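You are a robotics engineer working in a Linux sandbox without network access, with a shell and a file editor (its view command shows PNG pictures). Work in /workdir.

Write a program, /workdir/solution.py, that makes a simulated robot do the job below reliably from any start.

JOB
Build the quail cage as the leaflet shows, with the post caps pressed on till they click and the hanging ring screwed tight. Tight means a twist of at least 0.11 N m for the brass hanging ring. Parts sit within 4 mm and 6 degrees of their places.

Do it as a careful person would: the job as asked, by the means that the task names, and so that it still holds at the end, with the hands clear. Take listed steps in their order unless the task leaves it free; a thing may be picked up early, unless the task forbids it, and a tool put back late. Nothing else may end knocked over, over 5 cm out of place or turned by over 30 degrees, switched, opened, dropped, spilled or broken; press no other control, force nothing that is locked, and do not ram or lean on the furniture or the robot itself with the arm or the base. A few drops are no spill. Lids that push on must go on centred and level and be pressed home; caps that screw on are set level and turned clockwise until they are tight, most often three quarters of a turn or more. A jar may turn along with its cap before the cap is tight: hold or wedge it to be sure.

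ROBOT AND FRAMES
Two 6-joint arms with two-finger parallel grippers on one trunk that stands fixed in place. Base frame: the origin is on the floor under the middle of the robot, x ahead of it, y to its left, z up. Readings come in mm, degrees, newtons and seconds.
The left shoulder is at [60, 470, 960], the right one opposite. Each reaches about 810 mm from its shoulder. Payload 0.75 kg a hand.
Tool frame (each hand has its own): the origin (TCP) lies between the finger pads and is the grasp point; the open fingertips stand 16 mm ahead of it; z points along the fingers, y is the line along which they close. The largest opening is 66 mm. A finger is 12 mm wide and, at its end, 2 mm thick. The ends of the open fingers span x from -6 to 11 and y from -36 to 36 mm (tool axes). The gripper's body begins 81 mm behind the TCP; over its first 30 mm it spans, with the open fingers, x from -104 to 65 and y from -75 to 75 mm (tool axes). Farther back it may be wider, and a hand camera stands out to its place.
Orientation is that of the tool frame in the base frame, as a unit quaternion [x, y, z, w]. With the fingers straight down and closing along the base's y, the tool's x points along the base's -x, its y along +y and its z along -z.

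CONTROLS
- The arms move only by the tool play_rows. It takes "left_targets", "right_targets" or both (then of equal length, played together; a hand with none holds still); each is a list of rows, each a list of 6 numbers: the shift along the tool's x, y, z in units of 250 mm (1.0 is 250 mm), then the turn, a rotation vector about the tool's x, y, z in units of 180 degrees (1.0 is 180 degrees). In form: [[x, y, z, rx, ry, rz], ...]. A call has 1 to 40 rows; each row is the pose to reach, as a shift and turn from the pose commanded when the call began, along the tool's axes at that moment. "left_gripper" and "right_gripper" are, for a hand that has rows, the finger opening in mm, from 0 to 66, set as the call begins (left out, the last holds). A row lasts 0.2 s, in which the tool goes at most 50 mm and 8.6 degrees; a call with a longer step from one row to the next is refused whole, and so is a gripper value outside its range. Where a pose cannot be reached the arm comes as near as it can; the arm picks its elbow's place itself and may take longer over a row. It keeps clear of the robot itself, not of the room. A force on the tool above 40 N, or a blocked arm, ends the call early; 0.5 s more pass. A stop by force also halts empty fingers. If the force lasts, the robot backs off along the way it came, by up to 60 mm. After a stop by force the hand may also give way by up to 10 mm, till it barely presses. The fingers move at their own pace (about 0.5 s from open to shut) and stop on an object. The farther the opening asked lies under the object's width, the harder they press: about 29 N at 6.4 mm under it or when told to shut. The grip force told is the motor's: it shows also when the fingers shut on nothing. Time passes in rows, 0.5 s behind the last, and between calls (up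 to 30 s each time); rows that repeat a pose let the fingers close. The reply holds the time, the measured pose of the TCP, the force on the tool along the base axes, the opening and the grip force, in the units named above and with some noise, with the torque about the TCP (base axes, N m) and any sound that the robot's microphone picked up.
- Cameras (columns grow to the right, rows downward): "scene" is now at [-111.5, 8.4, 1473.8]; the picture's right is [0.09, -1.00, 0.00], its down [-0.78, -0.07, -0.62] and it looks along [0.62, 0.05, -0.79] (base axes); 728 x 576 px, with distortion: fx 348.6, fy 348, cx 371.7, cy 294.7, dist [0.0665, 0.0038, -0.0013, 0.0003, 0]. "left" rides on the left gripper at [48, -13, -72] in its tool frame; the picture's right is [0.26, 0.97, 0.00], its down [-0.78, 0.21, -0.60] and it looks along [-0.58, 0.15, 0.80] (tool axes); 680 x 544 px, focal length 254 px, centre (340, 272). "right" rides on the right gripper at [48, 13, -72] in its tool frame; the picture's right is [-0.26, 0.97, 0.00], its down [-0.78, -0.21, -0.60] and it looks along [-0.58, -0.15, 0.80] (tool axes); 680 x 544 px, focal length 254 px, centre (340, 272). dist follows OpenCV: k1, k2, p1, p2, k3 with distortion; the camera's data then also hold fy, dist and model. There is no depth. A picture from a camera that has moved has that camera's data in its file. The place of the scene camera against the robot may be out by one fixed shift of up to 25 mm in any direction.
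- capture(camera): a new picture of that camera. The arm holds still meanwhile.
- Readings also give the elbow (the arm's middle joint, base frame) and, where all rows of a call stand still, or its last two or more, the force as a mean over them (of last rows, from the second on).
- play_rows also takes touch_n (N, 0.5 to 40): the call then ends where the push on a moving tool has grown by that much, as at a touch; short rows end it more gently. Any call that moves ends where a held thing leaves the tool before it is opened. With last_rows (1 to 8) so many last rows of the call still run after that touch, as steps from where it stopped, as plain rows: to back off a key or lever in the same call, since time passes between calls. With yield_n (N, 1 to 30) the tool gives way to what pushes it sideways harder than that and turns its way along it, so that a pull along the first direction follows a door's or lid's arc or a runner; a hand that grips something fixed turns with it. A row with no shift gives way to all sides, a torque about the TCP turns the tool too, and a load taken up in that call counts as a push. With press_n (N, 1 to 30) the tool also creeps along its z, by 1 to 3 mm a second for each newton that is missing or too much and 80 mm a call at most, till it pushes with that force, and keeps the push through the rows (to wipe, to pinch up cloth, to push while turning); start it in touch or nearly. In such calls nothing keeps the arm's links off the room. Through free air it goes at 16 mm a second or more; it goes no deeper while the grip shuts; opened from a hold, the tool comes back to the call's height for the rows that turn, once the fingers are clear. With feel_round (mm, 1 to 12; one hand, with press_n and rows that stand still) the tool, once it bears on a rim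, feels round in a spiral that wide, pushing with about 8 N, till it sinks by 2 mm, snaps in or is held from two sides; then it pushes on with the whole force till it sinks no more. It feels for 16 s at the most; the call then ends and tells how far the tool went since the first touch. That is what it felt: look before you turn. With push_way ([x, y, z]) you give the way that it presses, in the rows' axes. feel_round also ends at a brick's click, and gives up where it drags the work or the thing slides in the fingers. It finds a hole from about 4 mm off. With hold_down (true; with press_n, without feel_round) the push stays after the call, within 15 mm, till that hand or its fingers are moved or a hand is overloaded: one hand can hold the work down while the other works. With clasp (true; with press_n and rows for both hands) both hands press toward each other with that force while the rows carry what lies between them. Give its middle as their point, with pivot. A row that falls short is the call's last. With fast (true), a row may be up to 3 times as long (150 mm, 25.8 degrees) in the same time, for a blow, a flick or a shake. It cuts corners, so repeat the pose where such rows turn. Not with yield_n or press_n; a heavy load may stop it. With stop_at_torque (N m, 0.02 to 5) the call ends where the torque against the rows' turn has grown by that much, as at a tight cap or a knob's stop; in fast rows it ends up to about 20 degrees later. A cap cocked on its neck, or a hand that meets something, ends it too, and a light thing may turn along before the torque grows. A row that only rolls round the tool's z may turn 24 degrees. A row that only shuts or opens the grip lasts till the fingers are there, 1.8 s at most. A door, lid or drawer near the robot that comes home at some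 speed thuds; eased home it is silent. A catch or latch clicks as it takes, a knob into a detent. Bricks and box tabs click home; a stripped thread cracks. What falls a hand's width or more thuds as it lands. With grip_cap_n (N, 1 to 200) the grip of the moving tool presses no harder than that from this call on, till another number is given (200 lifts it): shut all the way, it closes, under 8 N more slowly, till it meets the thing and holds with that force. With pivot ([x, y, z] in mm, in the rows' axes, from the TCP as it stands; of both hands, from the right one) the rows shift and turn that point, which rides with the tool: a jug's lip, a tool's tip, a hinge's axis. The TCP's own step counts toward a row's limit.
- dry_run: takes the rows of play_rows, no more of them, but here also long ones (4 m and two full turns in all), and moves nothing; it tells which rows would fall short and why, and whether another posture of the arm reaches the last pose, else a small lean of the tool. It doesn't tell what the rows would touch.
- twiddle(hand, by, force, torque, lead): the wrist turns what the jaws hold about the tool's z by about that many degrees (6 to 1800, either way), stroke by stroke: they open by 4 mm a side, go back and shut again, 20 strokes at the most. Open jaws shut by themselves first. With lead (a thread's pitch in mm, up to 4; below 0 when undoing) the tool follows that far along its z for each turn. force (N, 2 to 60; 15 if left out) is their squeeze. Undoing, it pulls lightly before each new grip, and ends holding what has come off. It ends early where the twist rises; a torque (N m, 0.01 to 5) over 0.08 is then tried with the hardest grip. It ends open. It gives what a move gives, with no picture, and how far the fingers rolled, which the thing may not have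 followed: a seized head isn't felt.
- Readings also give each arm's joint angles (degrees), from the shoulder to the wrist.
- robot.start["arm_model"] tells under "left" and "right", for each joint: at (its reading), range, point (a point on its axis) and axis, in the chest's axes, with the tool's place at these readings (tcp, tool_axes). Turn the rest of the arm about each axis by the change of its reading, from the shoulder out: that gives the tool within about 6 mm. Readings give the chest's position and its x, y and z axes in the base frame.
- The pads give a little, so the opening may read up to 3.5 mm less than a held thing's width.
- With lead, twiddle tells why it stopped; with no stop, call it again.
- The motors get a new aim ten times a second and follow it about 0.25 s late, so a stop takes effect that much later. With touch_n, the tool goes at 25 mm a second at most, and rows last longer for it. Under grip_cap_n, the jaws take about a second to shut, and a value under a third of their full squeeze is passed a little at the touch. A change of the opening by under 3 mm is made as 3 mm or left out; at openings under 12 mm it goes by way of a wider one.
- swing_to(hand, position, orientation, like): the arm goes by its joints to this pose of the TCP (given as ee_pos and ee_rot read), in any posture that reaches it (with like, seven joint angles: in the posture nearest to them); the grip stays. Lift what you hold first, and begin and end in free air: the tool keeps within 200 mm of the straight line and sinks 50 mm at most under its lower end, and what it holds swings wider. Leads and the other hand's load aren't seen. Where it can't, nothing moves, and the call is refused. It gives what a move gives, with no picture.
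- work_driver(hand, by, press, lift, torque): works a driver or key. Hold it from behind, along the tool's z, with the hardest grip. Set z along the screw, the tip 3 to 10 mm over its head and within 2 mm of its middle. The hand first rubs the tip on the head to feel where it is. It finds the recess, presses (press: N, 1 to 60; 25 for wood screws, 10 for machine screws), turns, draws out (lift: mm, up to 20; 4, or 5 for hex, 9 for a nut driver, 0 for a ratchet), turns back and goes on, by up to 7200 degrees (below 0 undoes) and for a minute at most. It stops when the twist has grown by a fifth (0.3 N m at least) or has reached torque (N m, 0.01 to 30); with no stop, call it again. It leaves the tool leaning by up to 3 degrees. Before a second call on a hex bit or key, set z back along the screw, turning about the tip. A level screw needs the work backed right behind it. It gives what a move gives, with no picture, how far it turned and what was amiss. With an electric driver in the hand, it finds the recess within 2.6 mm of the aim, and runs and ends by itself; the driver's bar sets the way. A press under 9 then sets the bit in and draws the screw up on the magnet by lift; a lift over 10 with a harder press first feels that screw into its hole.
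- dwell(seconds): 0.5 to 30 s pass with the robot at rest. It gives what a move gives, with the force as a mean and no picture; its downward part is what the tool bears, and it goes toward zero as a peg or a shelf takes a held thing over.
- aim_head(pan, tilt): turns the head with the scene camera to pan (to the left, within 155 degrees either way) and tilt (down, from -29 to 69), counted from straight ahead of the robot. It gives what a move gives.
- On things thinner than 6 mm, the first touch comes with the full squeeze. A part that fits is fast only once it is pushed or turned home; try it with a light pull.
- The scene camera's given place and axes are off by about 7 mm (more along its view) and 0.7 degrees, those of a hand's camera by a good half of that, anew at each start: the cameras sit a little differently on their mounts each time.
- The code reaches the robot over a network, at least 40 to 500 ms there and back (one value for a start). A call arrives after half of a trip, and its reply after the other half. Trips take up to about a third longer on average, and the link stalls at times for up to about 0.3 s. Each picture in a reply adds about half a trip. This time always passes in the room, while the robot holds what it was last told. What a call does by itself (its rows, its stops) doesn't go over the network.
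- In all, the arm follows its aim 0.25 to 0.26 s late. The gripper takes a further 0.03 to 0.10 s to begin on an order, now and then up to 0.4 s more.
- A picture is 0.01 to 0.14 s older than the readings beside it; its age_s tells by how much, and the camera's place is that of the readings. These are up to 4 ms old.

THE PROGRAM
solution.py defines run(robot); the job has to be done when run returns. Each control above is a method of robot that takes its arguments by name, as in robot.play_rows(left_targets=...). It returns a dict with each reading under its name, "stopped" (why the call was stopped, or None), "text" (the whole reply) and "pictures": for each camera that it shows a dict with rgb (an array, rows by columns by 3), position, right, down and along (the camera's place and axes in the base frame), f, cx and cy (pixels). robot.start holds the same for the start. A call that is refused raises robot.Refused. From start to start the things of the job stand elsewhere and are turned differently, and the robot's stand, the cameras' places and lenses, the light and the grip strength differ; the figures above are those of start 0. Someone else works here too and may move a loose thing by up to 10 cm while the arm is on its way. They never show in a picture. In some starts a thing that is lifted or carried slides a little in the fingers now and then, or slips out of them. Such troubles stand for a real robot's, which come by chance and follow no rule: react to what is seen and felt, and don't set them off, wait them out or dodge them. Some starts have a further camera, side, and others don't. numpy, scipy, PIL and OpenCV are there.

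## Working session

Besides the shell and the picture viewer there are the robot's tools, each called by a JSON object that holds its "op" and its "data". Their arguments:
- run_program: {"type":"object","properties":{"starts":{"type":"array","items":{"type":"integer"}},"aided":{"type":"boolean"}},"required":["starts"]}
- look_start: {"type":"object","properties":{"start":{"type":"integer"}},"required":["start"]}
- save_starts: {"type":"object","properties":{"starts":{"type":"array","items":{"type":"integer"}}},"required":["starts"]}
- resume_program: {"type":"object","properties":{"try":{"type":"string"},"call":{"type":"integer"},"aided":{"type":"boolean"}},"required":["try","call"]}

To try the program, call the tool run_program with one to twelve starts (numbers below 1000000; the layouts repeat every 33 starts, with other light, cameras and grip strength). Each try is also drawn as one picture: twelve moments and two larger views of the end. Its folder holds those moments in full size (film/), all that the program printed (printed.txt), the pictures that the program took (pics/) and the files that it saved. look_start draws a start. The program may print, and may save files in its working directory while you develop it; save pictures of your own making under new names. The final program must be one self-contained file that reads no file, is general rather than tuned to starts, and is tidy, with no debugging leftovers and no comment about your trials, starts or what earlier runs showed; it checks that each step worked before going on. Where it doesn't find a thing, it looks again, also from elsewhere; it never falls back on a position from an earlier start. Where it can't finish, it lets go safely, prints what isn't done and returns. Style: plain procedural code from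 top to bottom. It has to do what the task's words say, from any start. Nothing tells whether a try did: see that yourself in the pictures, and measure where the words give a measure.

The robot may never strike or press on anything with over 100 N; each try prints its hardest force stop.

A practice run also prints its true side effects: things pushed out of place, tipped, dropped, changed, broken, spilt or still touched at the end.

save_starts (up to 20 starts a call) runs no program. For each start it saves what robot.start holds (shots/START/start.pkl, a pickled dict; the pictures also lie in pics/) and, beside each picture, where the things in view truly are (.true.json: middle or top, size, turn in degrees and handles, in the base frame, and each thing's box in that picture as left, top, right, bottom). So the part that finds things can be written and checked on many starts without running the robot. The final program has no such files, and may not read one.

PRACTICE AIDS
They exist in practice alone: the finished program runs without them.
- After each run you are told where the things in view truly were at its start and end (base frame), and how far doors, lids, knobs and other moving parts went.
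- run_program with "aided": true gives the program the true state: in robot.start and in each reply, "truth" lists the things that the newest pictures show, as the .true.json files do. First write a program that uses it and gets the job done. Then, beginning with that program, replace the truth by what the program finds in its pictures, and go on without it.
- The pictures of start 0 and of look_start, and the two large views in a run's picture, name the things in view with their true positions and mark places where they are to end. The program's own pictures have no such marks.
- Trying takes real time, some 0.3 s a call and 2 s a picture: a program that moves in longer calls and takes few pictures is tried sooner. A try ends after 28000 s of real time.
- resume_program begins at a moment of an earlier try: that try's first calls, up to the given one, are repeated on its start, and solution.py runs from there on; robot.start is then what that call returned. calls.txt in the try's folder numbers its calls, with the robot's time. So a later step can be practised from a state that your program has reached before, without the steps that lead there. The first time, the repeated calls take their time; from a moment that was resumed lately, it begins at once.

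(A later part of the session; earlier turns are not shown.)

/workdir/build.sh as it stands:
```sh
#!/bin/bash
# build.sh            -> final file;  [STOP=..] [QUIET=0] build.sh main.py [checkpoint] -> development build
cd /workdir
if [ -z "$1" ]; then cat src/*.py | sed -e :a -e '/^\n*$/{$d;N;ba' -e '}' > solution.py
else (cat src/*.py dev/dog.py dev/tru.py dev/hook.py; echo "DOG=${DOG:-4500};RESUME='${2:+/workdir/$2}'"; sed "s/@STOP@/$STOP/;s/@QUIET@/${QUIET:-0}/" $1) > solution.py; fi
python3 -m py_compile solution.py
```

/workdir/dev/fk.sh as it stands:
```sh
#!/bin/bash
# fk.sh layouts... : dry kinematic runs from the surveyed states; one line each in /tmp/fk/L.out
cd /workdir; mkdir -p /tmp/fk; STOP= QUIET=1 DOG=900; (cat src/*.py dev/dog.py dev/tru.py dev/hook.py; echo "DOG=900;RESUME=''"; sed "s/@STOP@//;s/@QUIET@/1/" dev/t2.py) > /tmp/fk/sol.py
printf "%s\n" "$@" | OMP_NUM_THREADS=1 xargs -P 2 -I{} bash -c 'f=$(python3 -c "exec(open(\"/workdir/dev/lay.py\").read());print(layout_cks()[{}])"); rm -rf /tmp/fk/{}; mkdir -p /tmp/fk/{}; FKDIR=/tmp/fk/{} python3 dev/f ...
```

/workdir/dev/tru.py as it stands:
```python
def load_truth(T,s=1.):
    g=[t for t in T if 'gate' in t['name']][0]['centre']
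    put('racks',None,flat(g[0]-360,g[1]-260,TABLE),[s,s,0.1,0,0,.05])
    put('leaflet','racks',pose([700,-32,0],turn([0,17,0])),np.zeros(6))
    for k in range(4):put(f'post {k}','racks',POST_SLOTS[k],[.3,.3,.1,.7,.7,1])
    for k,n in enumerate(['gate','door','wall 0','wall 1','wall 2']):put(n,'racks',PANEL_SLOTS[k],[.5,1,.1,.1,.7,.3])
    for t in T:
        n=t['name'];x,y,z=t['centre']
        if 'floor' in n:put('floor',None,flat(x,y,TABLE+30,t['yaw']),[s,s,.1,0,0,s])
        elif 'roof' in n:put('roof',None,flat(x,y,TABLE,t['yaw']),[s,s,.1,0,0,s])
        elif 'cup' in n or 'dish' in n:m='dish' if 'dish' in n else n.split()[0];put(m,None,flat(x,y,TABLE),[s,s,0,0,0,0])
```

```bash
cd /workdir && cat dev/t2.py dev/off.py dev/fake.py dev/lay.py dev/hook.py dev/dog.py | cut -c1-220
```

```text
def dev_run(robot):
    STOP=os.environ.get('STOP','@STOP@');DV.quiet=@QUIET@
    if not RESUME:
        begin(robot);survey()
        for h in HANDS:say(h,W.x[W.arm[h].offset],W.x[W.bodies[h+' base'].block],W.x[W.bodies[h+' eye'].block])
        say('racks',where('racks')[:2,3],'floor',where('floor')[:2,3],round(yaw_of(where('floor'))),'site',W.site[:2,3],round(yaw_of(W.site)))
    if STOP=='survey':return
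    if 'floor' not in W.placed:
        make_room();attempt(draw_floor);W.placed.append('floor')
    if STOP=='floor':return
    for a in W.arm.values():a.home=getattr(a,'home',None)
    try:attempt(place_ring) if STOP=='ring' else build()
    except Trouble as t:print('STOPPED AS',t);say(traceback.format_exc())
    for hand in sorted(HANDS, key=lambda side: not W.arm[side].held):withdraw(hand)
# offline helpers on top of the real core
import sys,glob,json,pickle,os,time
os.environ['OMP_NUM_THREADS']='1'
for f in sorted(glob.glob('/workdir/src/*.py')): exec(compile(open(f).read(),f,'exec'))
np.set_printoptions(precision=2,suppress=True,linewidth=200)
def loadpic(f):
    d=json.load(open(f[:-4]+'.json'));d['rgb']=cv2.imread(f)[:,:,::-1].copy();return d
def truth(st):
    T={}
    for f in sorted(glob.glob(f'/workdir/shots/{st}/pics/*.true.json')):
        for t in json.load(open(f))['things']:T[t['name'],tuple(t['centre'])]=t
    return list(T.values())
def overlay(pic,names=None,sc=1):
    im=cv2.resize(np.clip(pic.rgb,0,255).astype(np.uint8)[:,:,::-1],None,fx=sc,fy=sc,interpolation=cv2.INTER_CUBIC);C=where(pic.eye);w=solids();b=arm_balls_seen(pic.camera)
    for n in names or [n for n in W.bodies if known(n)]:
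        v=visible_edges(pic,C,n,where(n),w,b)
        if not len(v.u):continue
        o,c=edge_offsets(pic,v,1.)
        for p,ok in zip(v.u,(c>0)&(abs(o)<1)):cv2.circle(im,tuple(int(a) for a in np.rint((p+.5)*sc-.5)),1 if sc>1 else 0,(0,255,0) if ok else (255,0,255),-1)
    cs=cv2.findContours(cv2.resize(pic.hidden.astype(np.uint8),None,fx=sc,fy=sc),cv2.RETR_LIST,cv2.CHAIN_APPROX_NONE)[0];cv2.drawContours(im,cs,-1,(0,255,255),1)
    return im
def sheet(ims,cols,f='/workdir/v/a.png'):
    H=max(i.shape[0] for i in ims);Wd=max(i.shape[1] for i in ims);ims=[cv2.copyMakeBorder(i,0,H-i.shape[0],0,Wd-i.shape[1],0) for i in ims]
    while len(ims)%cols:ims.append(ims[0]*0)
    cv2.imwrite(f,np.vstack([np.hstack(ims[i:i+cols]) for i in range(0,len(ims),cols)]))
def rectify(pic,C,o,ax,ay,xr,yr,sc=6,grid=10):
    xs=np.arange(xr[0],xr[1],1/sc);ys=np.arange(yr[1],yr[0],-1/sc);X,Y=np.meshgrid(xs,ys)
    u=project(pic,C,np.array(o)+X[...,None]*np.array(ax)+Y[...,None]*np.array(ay)).astype(np.float32)
    im=np.clip(cv2.remap(pic.rgb,u,None,cv2.INTER_CUBIC)*1.25,0,255).astype(np.uint8)[:,:,::-1].copy();g=im.copy()
    for x in range(-(-xr[0]//grid)*grid,xr[1],grid):k=int(round((x-xr[0])*sc));cv2.line(g,(k,0),(k,9999),(0,255,0),1);cv2.putText(im,str(x),(k+1,10),0,.35,(0,255,255));cv2.putText(g,str(x),(k+1,10),0,.35,(0,255,255))
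    for y in range(-(-yr[0]//grid)*grid,yr[1],grid):k=int(round((yr[1]-y)*sc));cv2.line(g,(0,k),(9999,k),(0,255,0),1);cv2.putText(im,str(y),(0,k-1),0,.35,(0,255,255));cv2.putText(g,str(y),(0,k-1),0,.35,(0,255,255))
    return cv2.addWeighted(im,.7,g,.3,0)
def from_truth(st):
    begin(SimpleNamespace(start=pickle.load(open(f'/workdir/shots/{st}/start.pkl','rb'))));T=truth(st);load_truth(T,.3);return T
def feed(f,opening=66):
    h=f.split('_')[-1][:-4];d=loadpic(f);q=backward(h,camera_pose(d)@inv(W.arm[h].mount));note_joints(h,q);W.arm[h].opening=opening
    o=OTHER[h];W.arm[o].q=np.array([-30,-30,100,0,90,0.])
    return develop(h,d)
exec(open('/workdir/dev/tru.py').read())
def rundir(run):return glob.glob(f'/workdir/runs/{run}')[0] if glob.glob(f'/workdir/runs/{run}') else glob.glob(f'/workdir/runs/{run}*')[0]
def picfiles(d):
    caps=[int(l.split()[0]) for l in open(d+'/calls.txt') if 'capture' in l];fs=[f for f in sorted(glob.glob(d+'/pics/*.png'),key=lambda f:int(f.split('/')[-1].split('_')[0])) if '/000_' not in f]
    return dict(zip(caps[::-1],fs[::-1]))
def serve(d,n,cams):
    F=picfiles(d);P={c:loadpic(F[n-len(cams)+1+i]) for i,c in enumerate(cams)}
    W.robot=SimpleNamespace(capture=lambda camera:dict(pictures=P))
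def load_ck(run,n=None):
    d=rundir(run);n=n or max(int(f.split('_')[-1][:-4]) for f in glob.glob(d+'/ck_*.pkl'))
    vars(W).update(pickle.load(open(f'{d}/ck_{n}.pkl','rb'))[1]);W.shapes=make_shapes();W.grasps=make_grasps();W.pics=[]
def load_state(run,n,reorder=0):
    """state saved before the look that ended with call n; redoes that look and returns its shares"""
    d=rundir(run);n,st,cams,names,suspects=pickle.load(open(f'{d}/st_{n}.pkl','rb'));vars(W).update(st);W.shapes=make_shapes();W.grasps=make_grasps()
    if reorder:names=list(dict.fromkeys([a for a in landmarks() if a in names]+names))
    serve(d,n,cams);return look(cams,names,suspects)
def looks(run):return sorted(int(f.split('_')[-1][:-4]) for f in glob.glob(rundir(run)+'/st_*.pkl'))
def crop(pic,name,R=45,size=300,over=True):
    C=where(pic.eye);m=middle_ball(name,where(name))[0,:3];u0=project(pic,C,m);r=pic.f*R/max((m-C[:3,3])@C[:3,2],30);sc=size/2/r
    im=cv2.warpAffine(np.clip(pic.rgb,0,255).astype(np.uint8)[:,:,::-1].copy(),np.array([[sc,0,size/2-sc*u0[0]],[0,sc,size/2-sc*u0[1]]]),(size,size),flags=cv2.INTER_CUBIC)
    v=visible_edges(pic,C,name,where(name),solids(),arm_balls_seen(pic.camera))
    if len(v.u) and over:
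        o,c=edge_offsets(pic,v,1.)
        for u,ok in zip(v.u,(c>0)&(abs(o)<1)):cv2.circle(im,tuple(((u-u0)*sc+size/2).astype(int).tolist()),1,(0,255,0) if ok else (255,0,255),-1)
    return im
def load_fk(L,n=None):
    d=f'/tmp/fk/{L}';n=n or max(int(f.split('_')[-1][:-4]) for f in glob.glob(d+'/ck_*.pkl'))
    vars(W).update(pickle.load(open(f'{d}/ck_{n}.pkl','rb'))[1]);W.shapes=make_shapes();W.grasps=make_grasps();W.pics=[]
# a dry kinematic robot, to shake out coding errors:  fake.py start
import sys,pickle,os,glob,json
os.chdir(os.environ['FKDIR']);src=open('/tmp/fk/sol.py').read();exec(compile(src,'/tmp/fk/sol.py','exec'))
st=int(sys.argv[1]);T={}
for f in sorted(glob.glob(f'/workdir/shots/{st}/pics/*.true.json')):
    for t in json.load(open(f))['things']:T[t['name'],tuple(t['centre'])]=t
class Fake:
    class Refused(Exception):pass
    def __init__(s):
        s.start=pickle.load(open(f'/workdir/shots/{st}/start.pkl','rb'));s.start['truth']=list(T.values());s.t=0
        s.q={h:joints_read(h,s.start) for h in HANDS};s.c=dict(s.q);s.o={h:66 for h in HANDS};s.w={h:np.zeros(6,int) for h in HANDS}
        s.m={h:inv(forward(h,s.q[h],False))@camera_pose(s.start['pictures'][h]) for h in HANDS}
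    def rep(s):
        r=dict(stopped=None,text='',clock=s.t)
        for h in HANDS:r.update({h+'_joint angles':np.insert(s.q[h],2,0),h+'_ee_pos':forward(h,s.q[h],False)[:3,3],h+'_opening':s.o[h],h+'_force':[0,0,0],h+'_finger_force':0,h+'_wrist_torque':[0,0,0]})
        return r
    def swing_to(s,hand,position,orientation,like):s.c[hand]=np.delete(like,2);return s.rep()
    def aim_head(s,**a):return s.rep()
    def dwell(s,seconds):return s.rep()
    def play_rows(s,**a):
        for h in HANDS:
            if h+'_targets' in a:
                A=last=forward(h,s.c[h],False)
                for r in a[h+'_targets']:
                    M=A@pose(np.array(r[:3])*250,turn(np.array(r[3:])*180));D=inv(last)@M;last=M;s.t+=.2
                    if norm(D[:3,3])>50 or norm(turn_of(D[:3,:3]))>8.6:raise s.Refused('long row')
                    c=s.c[h]=backward(h,M,False);l=weight_on(h,c)
                    s.q[h]=np.clip(s.q[h],c+LAG[1]+LAG_LOAD[1]*l,c+LAG[0]+LAG_LOAD[0]*l)
                if h+'_gripper' in a:s.o[h]=a[h+'_gripper'] or DV.width
        s.t+=.8;r=s.rep()
        if DV.pressing>20:r['text']='a click';DV.pressing=0
        if 'stop_at_torque' in a:
            s.k=getattr(s,'k',0)+1
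            if s.k>5:
                r['stopped']='torque'
        return r
    def capture(s,camera):
        d=dict(s.start['pictures'][camera]);s.t+=.5
        if camera in HANDS:C=forward(camera,s.q[camera],False)@s.m[camera];d.update(position=C[:3,3],right=C[:3,0],down=C[:3,1],along=C[:3,2])
        return dict(pictures={camera:d})
def fit(pic,name,least=0,aligned=0):return .9
def slid(n):return None
def agreement(n):return 50
def search(*a):return np.zeros(len(W.x))
def overlay(*a):return np.zeros((2,2),np.uint8)
DV.pressing=0;wrap_('press',None,lambda h,t,f:setattr(DV,'pressing',f))
DV.width=30;DV.quiet=True
wrap_('take',None,lambda n,h,g:setattr(DV,'width',g.width))
wrap_('pinch_floor',lambda r,b,w:(setattr(DV,'width',r[1].width),say('pinch',r[0],len(w),r[1].point)))
F=Fake()
if len(sys.argv)>2:
    RESUME=sys.argv[2];s=pickle.load(open(RESUME,'rb'))[1]
    for h in HANDS:a=s['arm'][h];F.q[h]=a.q;F.c[h]=a.aim;F.o[h]=a.opening;F.m[h]=a.mount
else:
    def hunt(names,hints=(),first=()):
        if first:
            load_truth(F.start['truth']);go_over(HANDS,carry(where('racks'),[[500,0,0.]]),np.ones(1))
            for k,n in enumerate(CAPS+['ring']):put(n,None,flat(300+k*9,-100-70*k if k<4 else 600,TABLE,70*k)@LYING[kind(n)],np.zeros(6))
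run(F)
import glob
def layout_cks():
    out={}
    for d in sorted(glob.glob('/workdir/runs/012_*')+glob.glob('/workdir/runs/014_*')+glob.glob('/workdir/runs/019_*')+glob.glob('/workdir/runs/020_*')):
        out[int(d.split('start')[-1])%33]=min(glob.glob(d+'/ck_*.pkl'),key=lambda f:int(f.split('_')[-1][:-4]))
    return out
# ---- development instrumentation (never in the final file)
import pickle,time,traceback,os
np.set_printoptions(precision=2,suppress=True,linewidth=200)
DV=SimpleNamespace(n=0,log=[],truth={},last={},t0=time.time(),quiet=False)
class Proxy:
    def __init__(s,r):s.r=r;s.start=r.start;s.Refused=r.Refused
    def __getattr__(s,k):
        def f(**a):
            r=getattr(s.r,k)(**a);DV.n+=1
            if r.get('truth'):
                DV.truth=r['truth']
                for t in DV.truth:
                    if sum(w in t['name'] for w in('floor','cup','dish','gate','door','roof','ring')):
                        o=DV.last.get(t['name']);DV.last[t['name']]=t
                        if o and (norm(np.subtract(o['centre'],t['centre']))>6 or abs(wrap(o['yaw']-t['yaw']))>6) and not any(a.held and TN[kind(a.held)] in t['name'] for a in W.arm.values()):say('MOVED',t['name'],o['cen
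            if r.get('stopped'):say('STOPPED',k,r['stopped'])
            t=r.get('text','')
            for w in('heard','click','thud','crack','sound'):
                if w in t:say('SOUND',[l for l in t.split('\n') if w in l]);break
            return r
        return f
_print=print
def say(*a):
    with open('log.txt','a') as f:_print(f'[{DV.n} {getattr(W,"reply",{}).get("clock",0):.0f}s]',*a,file=f)
def print(*a,**k):say('PRINT',*a);_print(f'[{DV.n}]',*a,flush=True)
def off6(M,G):return np.r_[(M-G)[:3,3],turn_of(M[:3,:3]@G[:3,:3].T)].round(1)
def wrap_(name,after=None,before=None):
    f=globals()[name]
    def g(*a,**k):
        b=before(*a,**k) if before else None
        r=f(*a,**k)
        if after:after(r,b,*a,**k)
        return r
    globals()[name]=g
def overlay(pic,names=None,sc=1):
    im=cv2.resize(np.clip(pic.rgb,0,255).astype(np.uint8)[:,:,::-1],None,fx=sc,fy=sc,interpolation=cv2.INTER_CUBIC);C=where(pic.eye);w=solids();b=arm_balls_seen(pic.camera)
    for n in names or [n for n in W.bodies if known(n)]:
        v=visible_edges(pic,C,n,where(n),w,b)
        if not len(v.u):continue
        o,c=edge_offsets(pic,v,1.)
        for p,ok in zip(v.u,(c>0)&(abs(o)<1)):cv2.circle(im,tuple(int(a) for a in np.rint((p+.5)*sc-.5)),1 if sc>1 else 0,(0,255,0) if ok else (255,0,255),-1)
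    return im
def state():return {k:v for k,v in vars(W).items() if k not in('robot','shapes','grasps','pics','reply')}
def ck(tag):
    pickle.dump((DV.n,state()),open(f'ck_{DV.n}.pkl','wb'));say('CK',tag,'wall %.0f cpu %.0f'%(time.time()-DV.t0,time.process_time()))
TN=dict(floor='floor',roof='roof',dish='dish',blue='blue',yellow='yellow',post='corner post',wall='wall',gate='gate',door='door',cap='cap',ring='ring')
def tr(names):
    out=[]
    for n in names:
        if not known(n) or len(names)>8:continue
        h=W.shapes[kind(n)].hull;c=carry(where(n),(h.min(0)+h.max(0))/2)
        T=[t for t in DV.truth if TN[kind(n)] in t['name']]
        if T:
            t=min(T,key=lambda t:norm(c-t['centre']))
            if norm(c-t['centre'])<40:out.append(f"{n}{(c-t['centre']).round(1)}t{t['tilt']}/{np.degrees(np.arccos(min(where(n)[2,2],1))):.1f}")
    if out:say('      est-true',*out)
def _look(r,b,cams,names,suspects=()):
    say('look',''.join(c[0] for c in cams),' '.join(f"{k.replace(' ','')}={v*100:.0f}" for k,v in r.items() if v is not None),*[f'{n}:{off6(where(n),M)}' for n,M in b[0].items() if abs(off6(where(n),M)).max()>1.5 and len
    tr(names)
    for i,p in enumerate(W.pics):
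        k=DV.n-len(W.pics)+1+i;cv2.imwrite(f'o_{k:04d}.jpg',overlay(p,list(r),2),[1,75])
    open(f'st_{DV.n}.pkl','wb').write(pickle.dumps((DV.n,pickle.loads(b[1]),cams,names,suspects)))
wrap_('shift',lambda r,b,n,*a:say('    try slid',n,off6(where(n),b)),lambda n,*a:where(n))
wrap_('look',_look,lambda cams,names,suspects=():({n:where(n) for n in names},pickle.dumps(state())))
def _disc(r,b,pic,names):
    new=[n for n in b if known(n)]
    if b:say('  discover',pic.camera,*[f'{n}{where(n)[:3,3].round()}' for n in new],'scans',*DV.scans)
    DV.scans=[]
DV.scans=[]
wrap_('discover',_disc,lambda pic,names:missing(names))
wrap_('scan',lambda r,b,pic,n,s:r[0] and DV.scans.append(f'{n[:3]}{r[0]*100:.0f}'))
def _drive(r,b,hand,path,pace=0,opening=None,free=True):
    a=W.arm[hand];DV.log.append((DV.n,hand,b,a.q.copy(),a.aim.copy(),a.way.copy(),free,a.held,path[-1]-joint_error(hand),W.reply[hand+'_force'],W.reply[hand+'_wrist_torque']))
    if not DV.quiet:say(' ',hand[0],forward(hand,path[-1])[:3,3].round(1),'err',off6(where(hand),forward(hand,path[-1])),'F',W.reply[hand+'_force'],'' if free else 'c')
wrap_('drive',_drive,lambda hand,*a,**k:(W.arm[hand].q.copy(),W.arm[hand].aim.copy()))
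wrap_('set_fingers',lambda r,b,h,o:say('  fingers',o,W.arm[h].opening,W.reply[h+'_finger_force']))
wrap_('anchor',lambda r,b,h:say('  anchor',h,W.arm[h].q-W.arm[h].aim))
wrap_('plan',lambda c,b,job,*a:say('plan',job.name,c and (c.hand,float(round(c.cost,2)),'tilt',int(np.degrees(np.arccos(-c.grasp.pose[2,2]))+.5),'w',c.grasp.width,c.grasp.point,'drop',c.drop)))
wrap_('press',lambda r,b,h,t,f:say('  pressed',f,off6(where(h),t),W.reply[h+'_force'],W.arm[h].opening,'clicks',W.clicks))
wrap_('presser',lambda r,b,n:say('presser',r[0],int(np.degrees(np.arccos(-r[1].pose[2,2]))+.5)))
wrap_('roll_to',lambda r,b,h,*a,**k:say('  roll',a,k,r,'q5 %.0f'%W.arm[h].q[5],off6(where(h),b)[:3],W.reply[h+'_wrist_torque'],W.reply[h+'_force']),lambda h,*a,**k:where(h))
wrap_('sits',lambda r,b,j:j.mates and not holder(j.name) and misfit(j)[0]<60 and say('  sits',j.name,r,np.round(misfit(j),1)))
wrap_('go_on',lambda r,b,*a:say('  go_on %.1f'%r))
wrap_('lower',lambda r,b,*a:say('  lowered to %.1f'%r))
wrap_('attempt',None,lambda f,*a:ck(f.__name__+' '+' '.join(str(getattr(x,'name',x)) for x in a)))
def run(robot):
    _dog(DOG);robot=Proxy(robot)
    try:
        if RESUME:
            DV.n,st=pickle.load(open(RESUME,'rb'));vars(W).update(st);W.robot=robot;W.shapes=make_shapes();W.grasps=make_grasps();W.reply=robot.start
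            for k,v in dict(rests={},fastened=[],capped=[],shares={},pics=[],rank=0,clicks=0).items():vars(W).setdefault(k,v)
            for a in W.arm.values():vars(a).setdefault('home',None)
        dev_run(robot)
        print('FINISHED')
    except Exception as e:say(traceback.format_exc());print("END",repr(e))
    finally:
        pickle.dump(DV.log,open('log.pkl','wb'));ck('end')
import threading as _th, os as _os, time as _tm, sys as _sy, faulthandler as _fh
def _dog(limit):
    def bite():
        _tm.sleep(limit); print('WATCHDOG',flush=True); _os._exit(3)
    _th.Thread(target=bite,daemon=True).start()
```

```bash
cd /workdir && time dev/fk.sh 0 25 7 1 && for L in 0 25 7 1; do echo "== $L"; tail -n 6 /tmp/fk/$L.out | cut -c1-200; done
```

```text
== 0
[817] FINISHED
== 25
[856] FINISHED
== 7
[796] FINISHED
== 1
[395] Trying again: no grasp brings the wall 0 to its place
[396] Trying again: no grasp brings the wall 0 to its place
[397] Trying again: no grasp brings the wall 0 to its place
[398] STOPPED AS no grasp brings the wall 0 to its place
[401] FINISHED
real	1m34.389s
user	3m5.293s
sys	0m0.968s
```

```bash
cd /workdir && cat src/e_look.py src/f_find.py
```

```text
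# ---------------------------------------------------------------- looking

PAD_X = 2.7  # the middle of the pads in the tool's frame
TIPS = [(PAD_X, 0, 12)]
SLIP = np.array([0.8, 0.15, 0.8, 0.4, 1.0, 0.3])  # how a part may shift in the fingers between two looks
NUDGE = np.array([1.0, 1.0, 0.1, 0.1, 0.1, 1.5])  # and how on the table


def capture(camera):
    data = W.robot.capture(camera=camera)["pictures"][camera]
    if camera in HANDS:
        q = backward(camera, camera_pose(data) @ inv(W.arm[camera].mount), False)
        if q is not None and np.abs(q - W.arm[camera].q).max() < 3:
            note_joints(camera, q)
    return data


def take_pictures(cameras):
    W.pics = [develop(camera, data) for camera, data in [(camera, capture(camera)) for camera in cameras]]


def refit(names):
    """Fits the racks and these bodies to the last pictures. Returns each body's best share of edges found, or None
    where it was not in view; W.shares has them for each camera."""
    names, W.shares = ["racks"] + names, {}
    for pic in W.pics:
        groups = [("racks", [name for name in names if not holder(name)], 5.0)]
        if "floor" in names:
            groups.append(("floor", with_riders("floor"), 1.2))
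        for root, group, least_sway in groups:
            view = joint_view(pic, where(pic.eye), group)
            if len(view.u) > 20:
                W.x += search(pic, view, locate(root)[1] - locate(pic.eye)[1], least_sway)
        cage = with_riders("floor") if "floor" in names else []
        W.shares[pic.camera] = {name: fit(pic, name, aligned=name in cage) for name in names}
    return {name: best_share(name) for name in names}


def best_share(name):
    return max((shares[name] for shares in W.shares.values() if shares.get(name) is not None), default=None)


def group_share(name):
    """The middling share of a body and its riders."""
    shares = [share for share in map(best_share, with_riders(name)) if share is not None]
    return np.median(shares) if shares else None


def holder(name):
    return next((hand for hand in HANDS if W.arm[hand].held == name), None)


def agreement(name):
    """Grows with each edge of a body and its riders that the last pictures show, and falls with each that is not."""
    total = 0.0
    for pic in W.pics:
        view = joint_view(pic, where(pic.eye), with_riders(name))
        if len(view.u):
            offset, clear = edge_offsets(pic, view, 1.0)
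            total += np.sum(((clear > 0) & (np.abs(offset) < 1)) - 0.4)
    return total


def slide_plane(name):
    """The plane (x and y of a frame) in which a body may have slid, by how much (mm, mm, degrees), and how well
    its pose is known once the slide has been found."""
    M, parent = where(name), W.bodies[name].parent
    if parent is None:
        return pose(middle_ball(name, M)[0, :3]), np.array([8, 8, 10]), 2 * NUDGE
    normal, middle, spread, rest = M[:3, 1], M[:3, 3], (breadth(name) / 4, 2, 3), np.ones(6)
    if parent in HANDS:
        normal, middle, spread, rest = where(parent)[:3, 1], carry(where(parent), TIPS[0]), (13, 4, 15), 2 * SLIP + 1
    down = unit(cross(normal, cross(normal, UP + 1e-3)))
    return pose(middle, np.c_[down, cross(normal, down), normal]), np.array(spread), rest


def slid(name):
    """The pose that fits the last pictures best if a body has slid a good way, or None if it has not."""
    (frame, spread, _), views = slide_plane(name), []
    for pic in W.pics:
        view = joint_view(pic, where(pic.eye), with_riders(name))
        edge_on = abs(unit(where(pic.eye)[:3, 3] - frame[:3, 3]) @ frame[:3, 2]) < 0.3
        if len(view.u) >= 12 and not (name in PANELS and edge_on):
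            views.append((pic, thinned(view, 130)))
    guesses = W.dice.normal(size=(1500, 3)) * W.dice.uniform(0.3, 1.5, (1500, 1)) * spread
    for blur in (4, 2, 2, 1, 1) if views else ():
        guesses[0] = 0
        merit = -0.004 * np.square(guesses / spread).sum(1) - bool(holder(name)) * (np.abs(guesses[:, 0] - 10) > 14)
        cos, sin = np.cos(np.radians(guesses[:, 2:])), np.sin(np.radians(guesses[:, 2:]))
        for pic, view in views:
            x, y, z = carry(inv(frame), view.points).T
            moved = np.stack([cos * x - sin * y + guesses[:, :1], sin * x + cos * y + guesses[:, 1:2], 0 * cos + z], -1)
            u = project(pic, inv(frame) @ where(pic.eye), moved)
            merit += ((edge_scores(pic, view, u, blur) - 0.3) * inside(pic, u)).sum(1) / 130
        best = guesses[np.argsort(-merit)[:12]]
        guesses = np.vstack([guesses[:1], best, np.repeat(best, 25, 0) + 0.6 * blur * W.dice.normal(size=(300, 3))])
    if not views or np.abs(best[0]).max() < 2:
        return None
    return frame @ flat(*best[0, :2], 0, best[0, 2]) @ inv(frame) @ where(name)


def look(cameras, names, suspects=()):
    """Takes pictures and fits these bodies. For each of the suspects it also tries whether it has been jolted or
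    has slid."""
    take_pictures(cameras)
    before = belief()
    refit(names)
    for name in suspects:
        for guess in (where, slid):
            poor = any(share[name] is not None and share[name] < 0.6 for share in W.shares.values())
            wanted = not found(group_share(name), 0.62) if name == "floor" else poor or guess is slid
            M = guess(name) if wanted else None
            if M is not None:
                stayed, score, local = belief(), agreement(name), inv(where(W.bodies[name].parent)) @ M
                believe(*before)
                shift(name, local, slide_plane(name)[2])
                changed = belief()
                refit(names)
                if found(group_share(name)) and agreement(name) > max(score, 0) * 1.1 + 5:
                    before = changed
                else:
                    believe(*stayed)
    return {name: best_share(name) for name in names}


def found(share, least=0.45):
    return share is not None and share >= least


def unsure(hand):
    """How far (mm) the tool may be from where it is thought to be among the things."""
    J = speeds(locate(hand)[1] - locate("racks")[1], where(hand)[:3, 3])
    return np.trace(J @ W.P @ J.T) ** 0.5


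def camera_at(hand, place, target, row, roll):
    """The tool pose that has the camera at this place, seeing the target in this row of its picture."""
    lens, mount = W.arm[hand].lens, W.arm[hand].mount
    ray = unit(mount[:3, :3] @ [0, (row - lens.centre[1]) / lens.f, 1])
    sight = unit(target - place)
    frames = [np.c_[a, unit(cross(a, b)), cross(a, unit(cross(a, b)))]
              for a, b in ((sight, (SHOULDER[hand] - target) * [1, 1, 0] - 300 * UP), (ray, np.array([1.0, 0, 0])))]
    R = frames[0] @ turn([roll, 0, 0]) @ frames[1].T
    return pose(place - R @ mount[:3, 3], R)


def viewpoints(hand, target, world, other, distances=(150, 330), rises=(10, 75), count=28):
    """Postures, clear of everything, from which the hand's camera sees the target."""
    home, postures = np.degrees(np.arctan2(*(SHOULDER[hand] - target)[1::-1])), []
    on_tool = tool_balls(hand, 66) + [0, 0, 0, 1.5 * unsure(hand)]
    for _ in range(400 + 30 * count):
        azimuth, rise = home + W.dice.uniform(-110, 110), W.dice.uniform(*rises)
        place = target + W.dice.uniform(*distances) * turn([0, 0, azimuth]) @ turn([0, -rise, 0])[:, 0]
        q = reach(hand, camera_at(hand, place, target, W.dice.uniform(110, 240), W.dice.uniform(-180, 180)))
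        if q is not None and strain(q) < 1.0 and room(hand, q, on_tool, world, other) > 20:
            postures.append(q)
            if len(postures) == count:
                break
    return postures


def doubt(hand, q, name, M, subject, world, balls):
    """How unsure (mm) the subject's points on a body at the pose M would be after a picture from the posture q."""
    arm = W.arm[hand]
    view = visible_edges(arm.lens, forward(hand, q) @ arm.mount, name, M, world, balls)
    H = information(view, np.minimum(view.contrast / 40, 1)) @ view.row if len(view.u) >= 16 else np.zeros((6, 6))
    spread = inv(inv(subject.sway @ subject.sway.T) + H)
    levers = [speeds(np.eye(6), point) * [[1], [1], [0.5]] for point in subject.points]
    return np.mean([np.trace(S @ spread @ S.T) for S in levers]) ** 0.5


def subject_at(points, frame, spread):
    """Points to be watched, which may be off by shifts along and turns about the frame's axes."""
    shifts = np.vstack([frame[:3, :3], np.zeros((3, 3))])
    return SimpleNamespace(points=points, sway=np.hstack([shifts, twists(frame[:3, 3], frame[:3, :3].T)]) * spread)


def watch(hand, subjects, busy, moved, afresh):
    """Takes a free hand to where its camera best shows the subjects, if afresh from another side than now. busy
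    holds the balls of the other arm in each posture that it will take, first the one in which it is watched."""
    world, taken, now = solids(moved=moved), np.vstack(busy), angles(hand)
    poses = {name: moved.get(name, where(name)) for name in subjects}
    target = np.vstack([subject.points for subject in subjects.values()]).mean(0)
    postures = viewpoints(hand, target, world, taken)
    if W.arm[hand].opening > 60 and room(hand, now, tool_balls(hand), world, taken) > 14:
        postures.append(now)

    def sight(q):
        return unit(((forward(hand, q) @ W.arm[hand].mount)[:3, 3] - target) * [1, 1, 0])

    def cost(q):
        doubts = [doubt(hand, q, name, poses[name], subject, world, busy[0]) for name, subject in subjects.items()]
        stale = (sight(q) @ sight(now)) ** 2 if afresh else 0.08 * (q is not now)
        return np.mean(doubts) + 0.0004 * np.abs(q - now).sum() + 0.1 * strain(q) + stale

    for q in sorted(postures, key=cost)[:6]:
        if q is now:
            return
        path = route(hand, q, 66)
        if path is not None:
            return drive(hand, path, opening=66)
    park(hand)


# ---------------------------------------------------------------- finding things

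TABLE_TOP = np.array([[240.0, -600.0], [770.0, 630.0]])  # corners of the part that is searched, in the racks' frame
LYING = {"cap": pose([-15, 0, 9.7], turn([0, 86.2, 0])), "ring": pose([-22, 0, 15.5], turn([0, 105.5, 0])) @ flat(0, 0, 0, 90),
         "post": pose([-75, 0, 11], turn([0, 90, 0])),
         **{name: pose([0, h / 2, 3], turn([90, 0, 0])) for name, h in PANEL_HEIGHT.items()}}
STANDING = {"floor": 360, "roof": 90, "ring": 180, "cap": 0, "dish": 0, "blue": 0, "yellow": 0}  # looks alike after
TINTS = dict(floor="walnut", roof="crimson", dish="sand", blue="blue", yellow="yellow", cap="brass", ring="brass",
             post="walnut", wall="beech", gate="red", door="teal")
CUBE = np.array([corner + z * UP for corner in QUARTERS for z in (-1, 1)])
DRUM = np.vstack([spokes(12) + z * UP for z in (-1, 1)])


def missing(names):
    return [name for name in names if not known(name)]


def breadth(name):
    """The greatest extent of a part."""
    return np.ptp(W.shapes[kind(name)].hull, axis=0).max()


def covered(pic, C):
    """Mask of the pixels that known things, the fingers or the other arm cover."""
    mask, world = pic.hidden.astype(np.uint8), solids()
    hulls = [middle + ((DRUM if round_ else CUBE) * (half + 2.5)) @ axes.T
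             for middle, axes, half, round_ in zip(world.middle, world.axes, world.half, world.round)]
    hulls += [ball[:3] + ball[3] * spokes(8) @ C[:3, :3].T for ball in arm_balls_seen(pic.camera)]
    for hull in hulls:
        if ((hull - C[:3, 3]) @ C[:3, 2]).max() > 10:
            cv2.fillConvexPoly(mask, cv2.convexHull(np.clip(project(pic, C, hull), -9000, 9000).astype(np.int32)), 1)
    return cv2.dilate(mask, np.ones((3, 3), np.uint8)) > 0


def blobs(pic, name):
    """Places on the table where the picture shows the part's colour and no known thing explains it."""
    C, grey = where(pic.eye), np.diff(np.log(np.add(COLOURS["table"], 8)))
    tint = np.diff(np.log(np.maximum(cv2.GaussianBlur(pic.rgb, (0, 0), 0.8), 0) + 8), axis=2) - grey
    wanted = np.diff(np.log(np.add(COLOURS[TINTS[kind(name)]], 8))) - grey
    along = tint @ unit(wanted)
    mask = (along > 0.45 * norm(wanted)) & (along > 0.88 * norm(tint, axis=2)) & (pic.rgb.max(2) > 35)
    rows, columns = np.nonzero(mask & ~covered(pic, C))
    points = carry(inv(where("racks")), back_project(pic, C, np.c_[columns, rows], TABLE + 15))[:, :2]
    on_table, mask = ((points > TABLE_TOP[0] - 15) & (points < TABLE_TOP[1])).all(1), np.zeros(mask.shape, np.uint8)
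    mask[rows[on_table], columns[on_table]] = 1
    _, _, stats, middles = cv2.connectedComponentsWithStats(cv2.morphologyEx(mask, cv2.MORPH_CLOSE, np.ones((3, 3))))
    spots = back_project(pic, C, middles[1:], TABLE + 15)
    sides = np.sqrt(stats[1:, 4]) * ((spots - C[:3, 3]) @ C[:3, 2]) / pic.f
    return [spots[k] for k in np.argsort(-sides)[:6] if sides[k] > 0.17 * breadth(name) and stats[k + 1, 4] > 6]


def shifts_within(reach_x, reach_y, step):
    return np.array([(x, y, 0) for x in np.arange(-reach_x, reach_x + step, step)
                     for y in np.arange(-reach_y, reach_y + step, step)])


def best_shift(pic, C, view, shifts, blur, count):
    """The best score of a view's edges over these shifts in the room, and that shift."""
    view = thinned(view, count)
    scores = edge_scores(pic, view, project(pic, C, view.points + shifts[:, None]), blur).mean(1)
    return scores.max(), shifts[scores.argmax()]


def scan(pic, name, spot):
    """Tries the part in each way that it can lie near a spot. Returns the best score and pose."""
    C, size, balls = where(pic.eye), breadth(name), arm_balls_seen(pic.camera)
    scale = (spot - C[:3, 3]) @ C[:3, 2] / pic.f
    if size / scale < 19:
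        return 0, None
    blur = 1 if size / scale < 45 else 2 if size / scale < 130 else 4
    step, best = max(1.6 * blur * scale, size / 40), (0, None)
    rests = [(LYING[kind(name)], 360)] if kind(name) in LYING else []
    rests += [(pose(FLOOR * (name == "floor") * UP), STANDING[kind(name)])] if kind(name) in STANDING else []
    shifts = shifts_within(0.2 * size + 8, 0.2 * size + 8, step)
    for rest, period in rests:
        for yaw in np.arange(0, period + 1e-3, np.degrees(2 * step / size)):
            put(name, None, flat(*spot[:2], TABLE, yaw) @ rest, np.zeros(6))
            view = visible_edges(pic, C, name, where(name), solids(), balls)
            if len(view.u) >= 16:
                score, shift = best_shift(pic, C, view, shifts, blur, 80)
                best = max(best, (score, pose(shift) @ where(name)), key=lambda guess: guess[0])
    W.bodies[name].present = False
    return best


def discover(pic, names):
    """Looks for the missing ones of these parts in a picture, first where they rested last. Returns the spots of
    their colours."""
    spots, guesses = [], []
    for name in missing(names):
        for parent, local in W.rests.get(name, ()):
            if not known(name) and (parent is not None or vacant(name, local)):
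                put(name, parent, local, NUDGE if parent is None else np.ones(6))
                W.bodies[name].present = found(fit(pic, name, 0.55), 0.55) and agreement(name) > 10
    for name in {kind(name): name for name in missing(names)}.values():
        for spot in blobs(pic, name):
            spots.append(spot)
            guesses.append((*scan(pic, name, spot), kind(name)))
    for score, M, sort in sorted(guesses, key=lambda guess: -guess[0]):
        wanted = [name for name in missing(names) if kind(name) == sort]
        if score > 0.4 and wanted and vacant(wanted[0], M):
            far = 40 if pic.camera == "scene" else 5
            put(wanted[0], None, M, [far, far, 0.2, 0.1, 0.1, 5])
            W.bodies[wanted[0]].present = found(fit(pic, wanted[0], 0.55), 0.55)
    return spots


def middle_ball(name, M):
    points = W.shapes[kind(name)].hull
    return np.array([[*carry(M, (points.min(0) + points.max(0)) / 2), 2]])


def vacant(name, M):
    """Whether no known thing lies where this part is thought to be."""
    ball = middle_ball(name, M)
    return gaps(solids(), ball)[0] > 0 and all(
        norm((middle_ball(other, where(other)) - ball)[0, :2]) > (breadth(name) + breadth(other)) / 3
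        for other in SMALL if known(other) and name in SMALL)


def find_racks(pic):
    """Finds the racks, with the posts and panels on them, in a picture of the scene camera."""
    put("racks", None, flat(25, 40, TABLE), np.zeros(6))
    put("leaflet", "racks", pose([700, -32, 0], turn([0, 17, 0])), np.zeros(6))
    for name, slot in zip(POSTS + PANELS, POST_SLOTS + PANEL_SLOTS):
        put(name, "racks", slot, [0.4, 0.4, 0.1, 0.8, 0.8, 1.2] if name in POSTS else [0.6, 1.2, 0.1, 0.1, 1, 0.4])
    C, names = where(pic.eye), ["racks"] + POSTS + PANELS
    for shifts, blur in ((shifts_within(120, 220, 7), 2), (shifts_within(14, 14, 2), 1)):
        score, shift = best_shift(pic, C, joint_view(pic, C, names), shifts, blur, 300)
        put("racks", None, pose(shift) @ where("racks"), [40, 40, 0.1, 0, 0, 0.1])
    return score > 0.25 and found(fit(pic, "racks", 0.4), 0.4)


def cells_seen(pic, C, cells):
    u, near = project(pic, C, cells), norm(cells - C[:3, 3], axis=1) < 430
    k = np.clip(u, 0, pic.size - 1).astype(int)
    return near & inside(pic, u, 25) & ((cells - C[:3, 3]) @ C[:3, 2] > 60) & ~covered(pic, C)[k[:, 1], k[:, 0]]


def in_full_view(pic, name):
    C, hull = where(pic.eye), carry(where(name), W.shapes[kind(name)].hull)
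    clear = first_hits(C[:3, 3], hull, solids(without=name), arm_balls_seen(pic.camera))[0]
    distance = norm(hull - C[:3, 3], axis=1)
    return (inside(pic, project(pic, C, hull), 15) & (clear > distance) & (distance < 380)).mean() > 0.9


def go_over(hands, cells, weight):
    """Takes one of these hands to where its camera sees most of the weighted cells, and returns that hand."""
    world, options = solids(), []
    for hand in hands:
        arm, other, now = W.arm[hand], other_balls(hand), angles(hand)
        chance = weight * (norm(cells - SHOULDER[hand], axis=1) < 800) + 1e-9
        for cell in W.dice.choice(cells, 10, p=chance / chance.sum()):
            for q in viewpoints(hand, cell, world, other, (220, 390), (45, 88), 3):
                worth = weight[cells_seen(arm.lens, forward(hand, q) @ arm.mount, cells)].sum()
                options.append((worth / (1 + np.abs(q - now).sum() / 600 + 0.5 * strain(q)), hand, q))
    for _, hand, q in sorted(options, key=lambda option: -option[0])[:8]:
        path = route(hand, q, 66)
        if path is not None:
            drive(hand, path, opening=66)
            return hand
    raise Trouble("no way to a view of the table")


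def revisit(name):
    """Looks for a lost part where it has rested on the cage, or was to rest."""
    for parent, local in W.rests.get(name, ()):
        if "floor" in family_line(parent) and not known(name):
            put(name, parent, local, np.ones(6))
            point = where(name)[:3, 3]
            hand = min(HANDS, key=lambda side: (bool(W.arm[side].held), norm(point - SHOULDER[side])))
            watch(hand, {name: subject_at([point], where(name), [2, 2, 4, 1, 1, 1])}, [other_balls(hand)], {}, True)
            W.bodies[name].present = False
            look([hand], landmarks(), ["floor"])
            discover(W.pics[0], [name])


def hunt(names, hints=(), first=()):
    """Looks over the table until these parts are found, first near the hints and first with the hands first."""
    for name in missing(names):
        revisit(name)
    cells = carry(where("racks"), shifts_within(*np.ptp(TABLE_TOP, axis=0) / 2, 16) + [*TABLE_TOP.mean(0), 12])
    cells = cells[gaps(solids(), np.c_[cells, np.full(len(cells), 5)]) > 0]
    fresh, liked, hints = np.ones(len(cells)), np.ones(len(cells)), list(hints)
    for count in range(len(first) + 12):
        if not missing(names) and count >= len(first):
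            return
        for hint in hints:
            liked = np.maximum(liked, 40 * np.exp(-0.5 * (norm((cells - hint)[:, :2], axis=1) / 30) ** 2))
        free = [hand for hand in HANDS if not W.arm[hand].held]
        hand = go_over(first[count:count + 1] or free, cells, fresh * liked)
        parts = [name for name in PARTS if known(name) and family_line(name)[-1] not in HANDS]
        shares, pic = look([hand], parts), W.pics[0]
        hints = []
        if unsure(hand) < 8:
            for name in set(names) & set(parts) - set(POSTS + PANELS):
                if shares[name] is not None and not found(shares[name]):
                    loosen(name, 2 * NUDGE)
                    W.bodies[name].present = found(fit(pic, name)) or not in_full_view(pic, name)
            hints = discover(pic, names)
            fresh[cells_seen(pic, where(pic.eye), cells)] *= 0.08
    if missing(names):
        raise Trouble("not found: " + ", ".join(missing(names)))
```

```bash
cd /workdir && (nohup dev/fk.sh 2 3 4 5 6 8 9 10 12 13 14 15 16 17 18 19 20 21 22 23 27 28 30 31 32 > /dev/null 2>&1 &) ; sleep 3; DOG=9000 ./build.sh dev/t2.py
```

```text
(no output)
```

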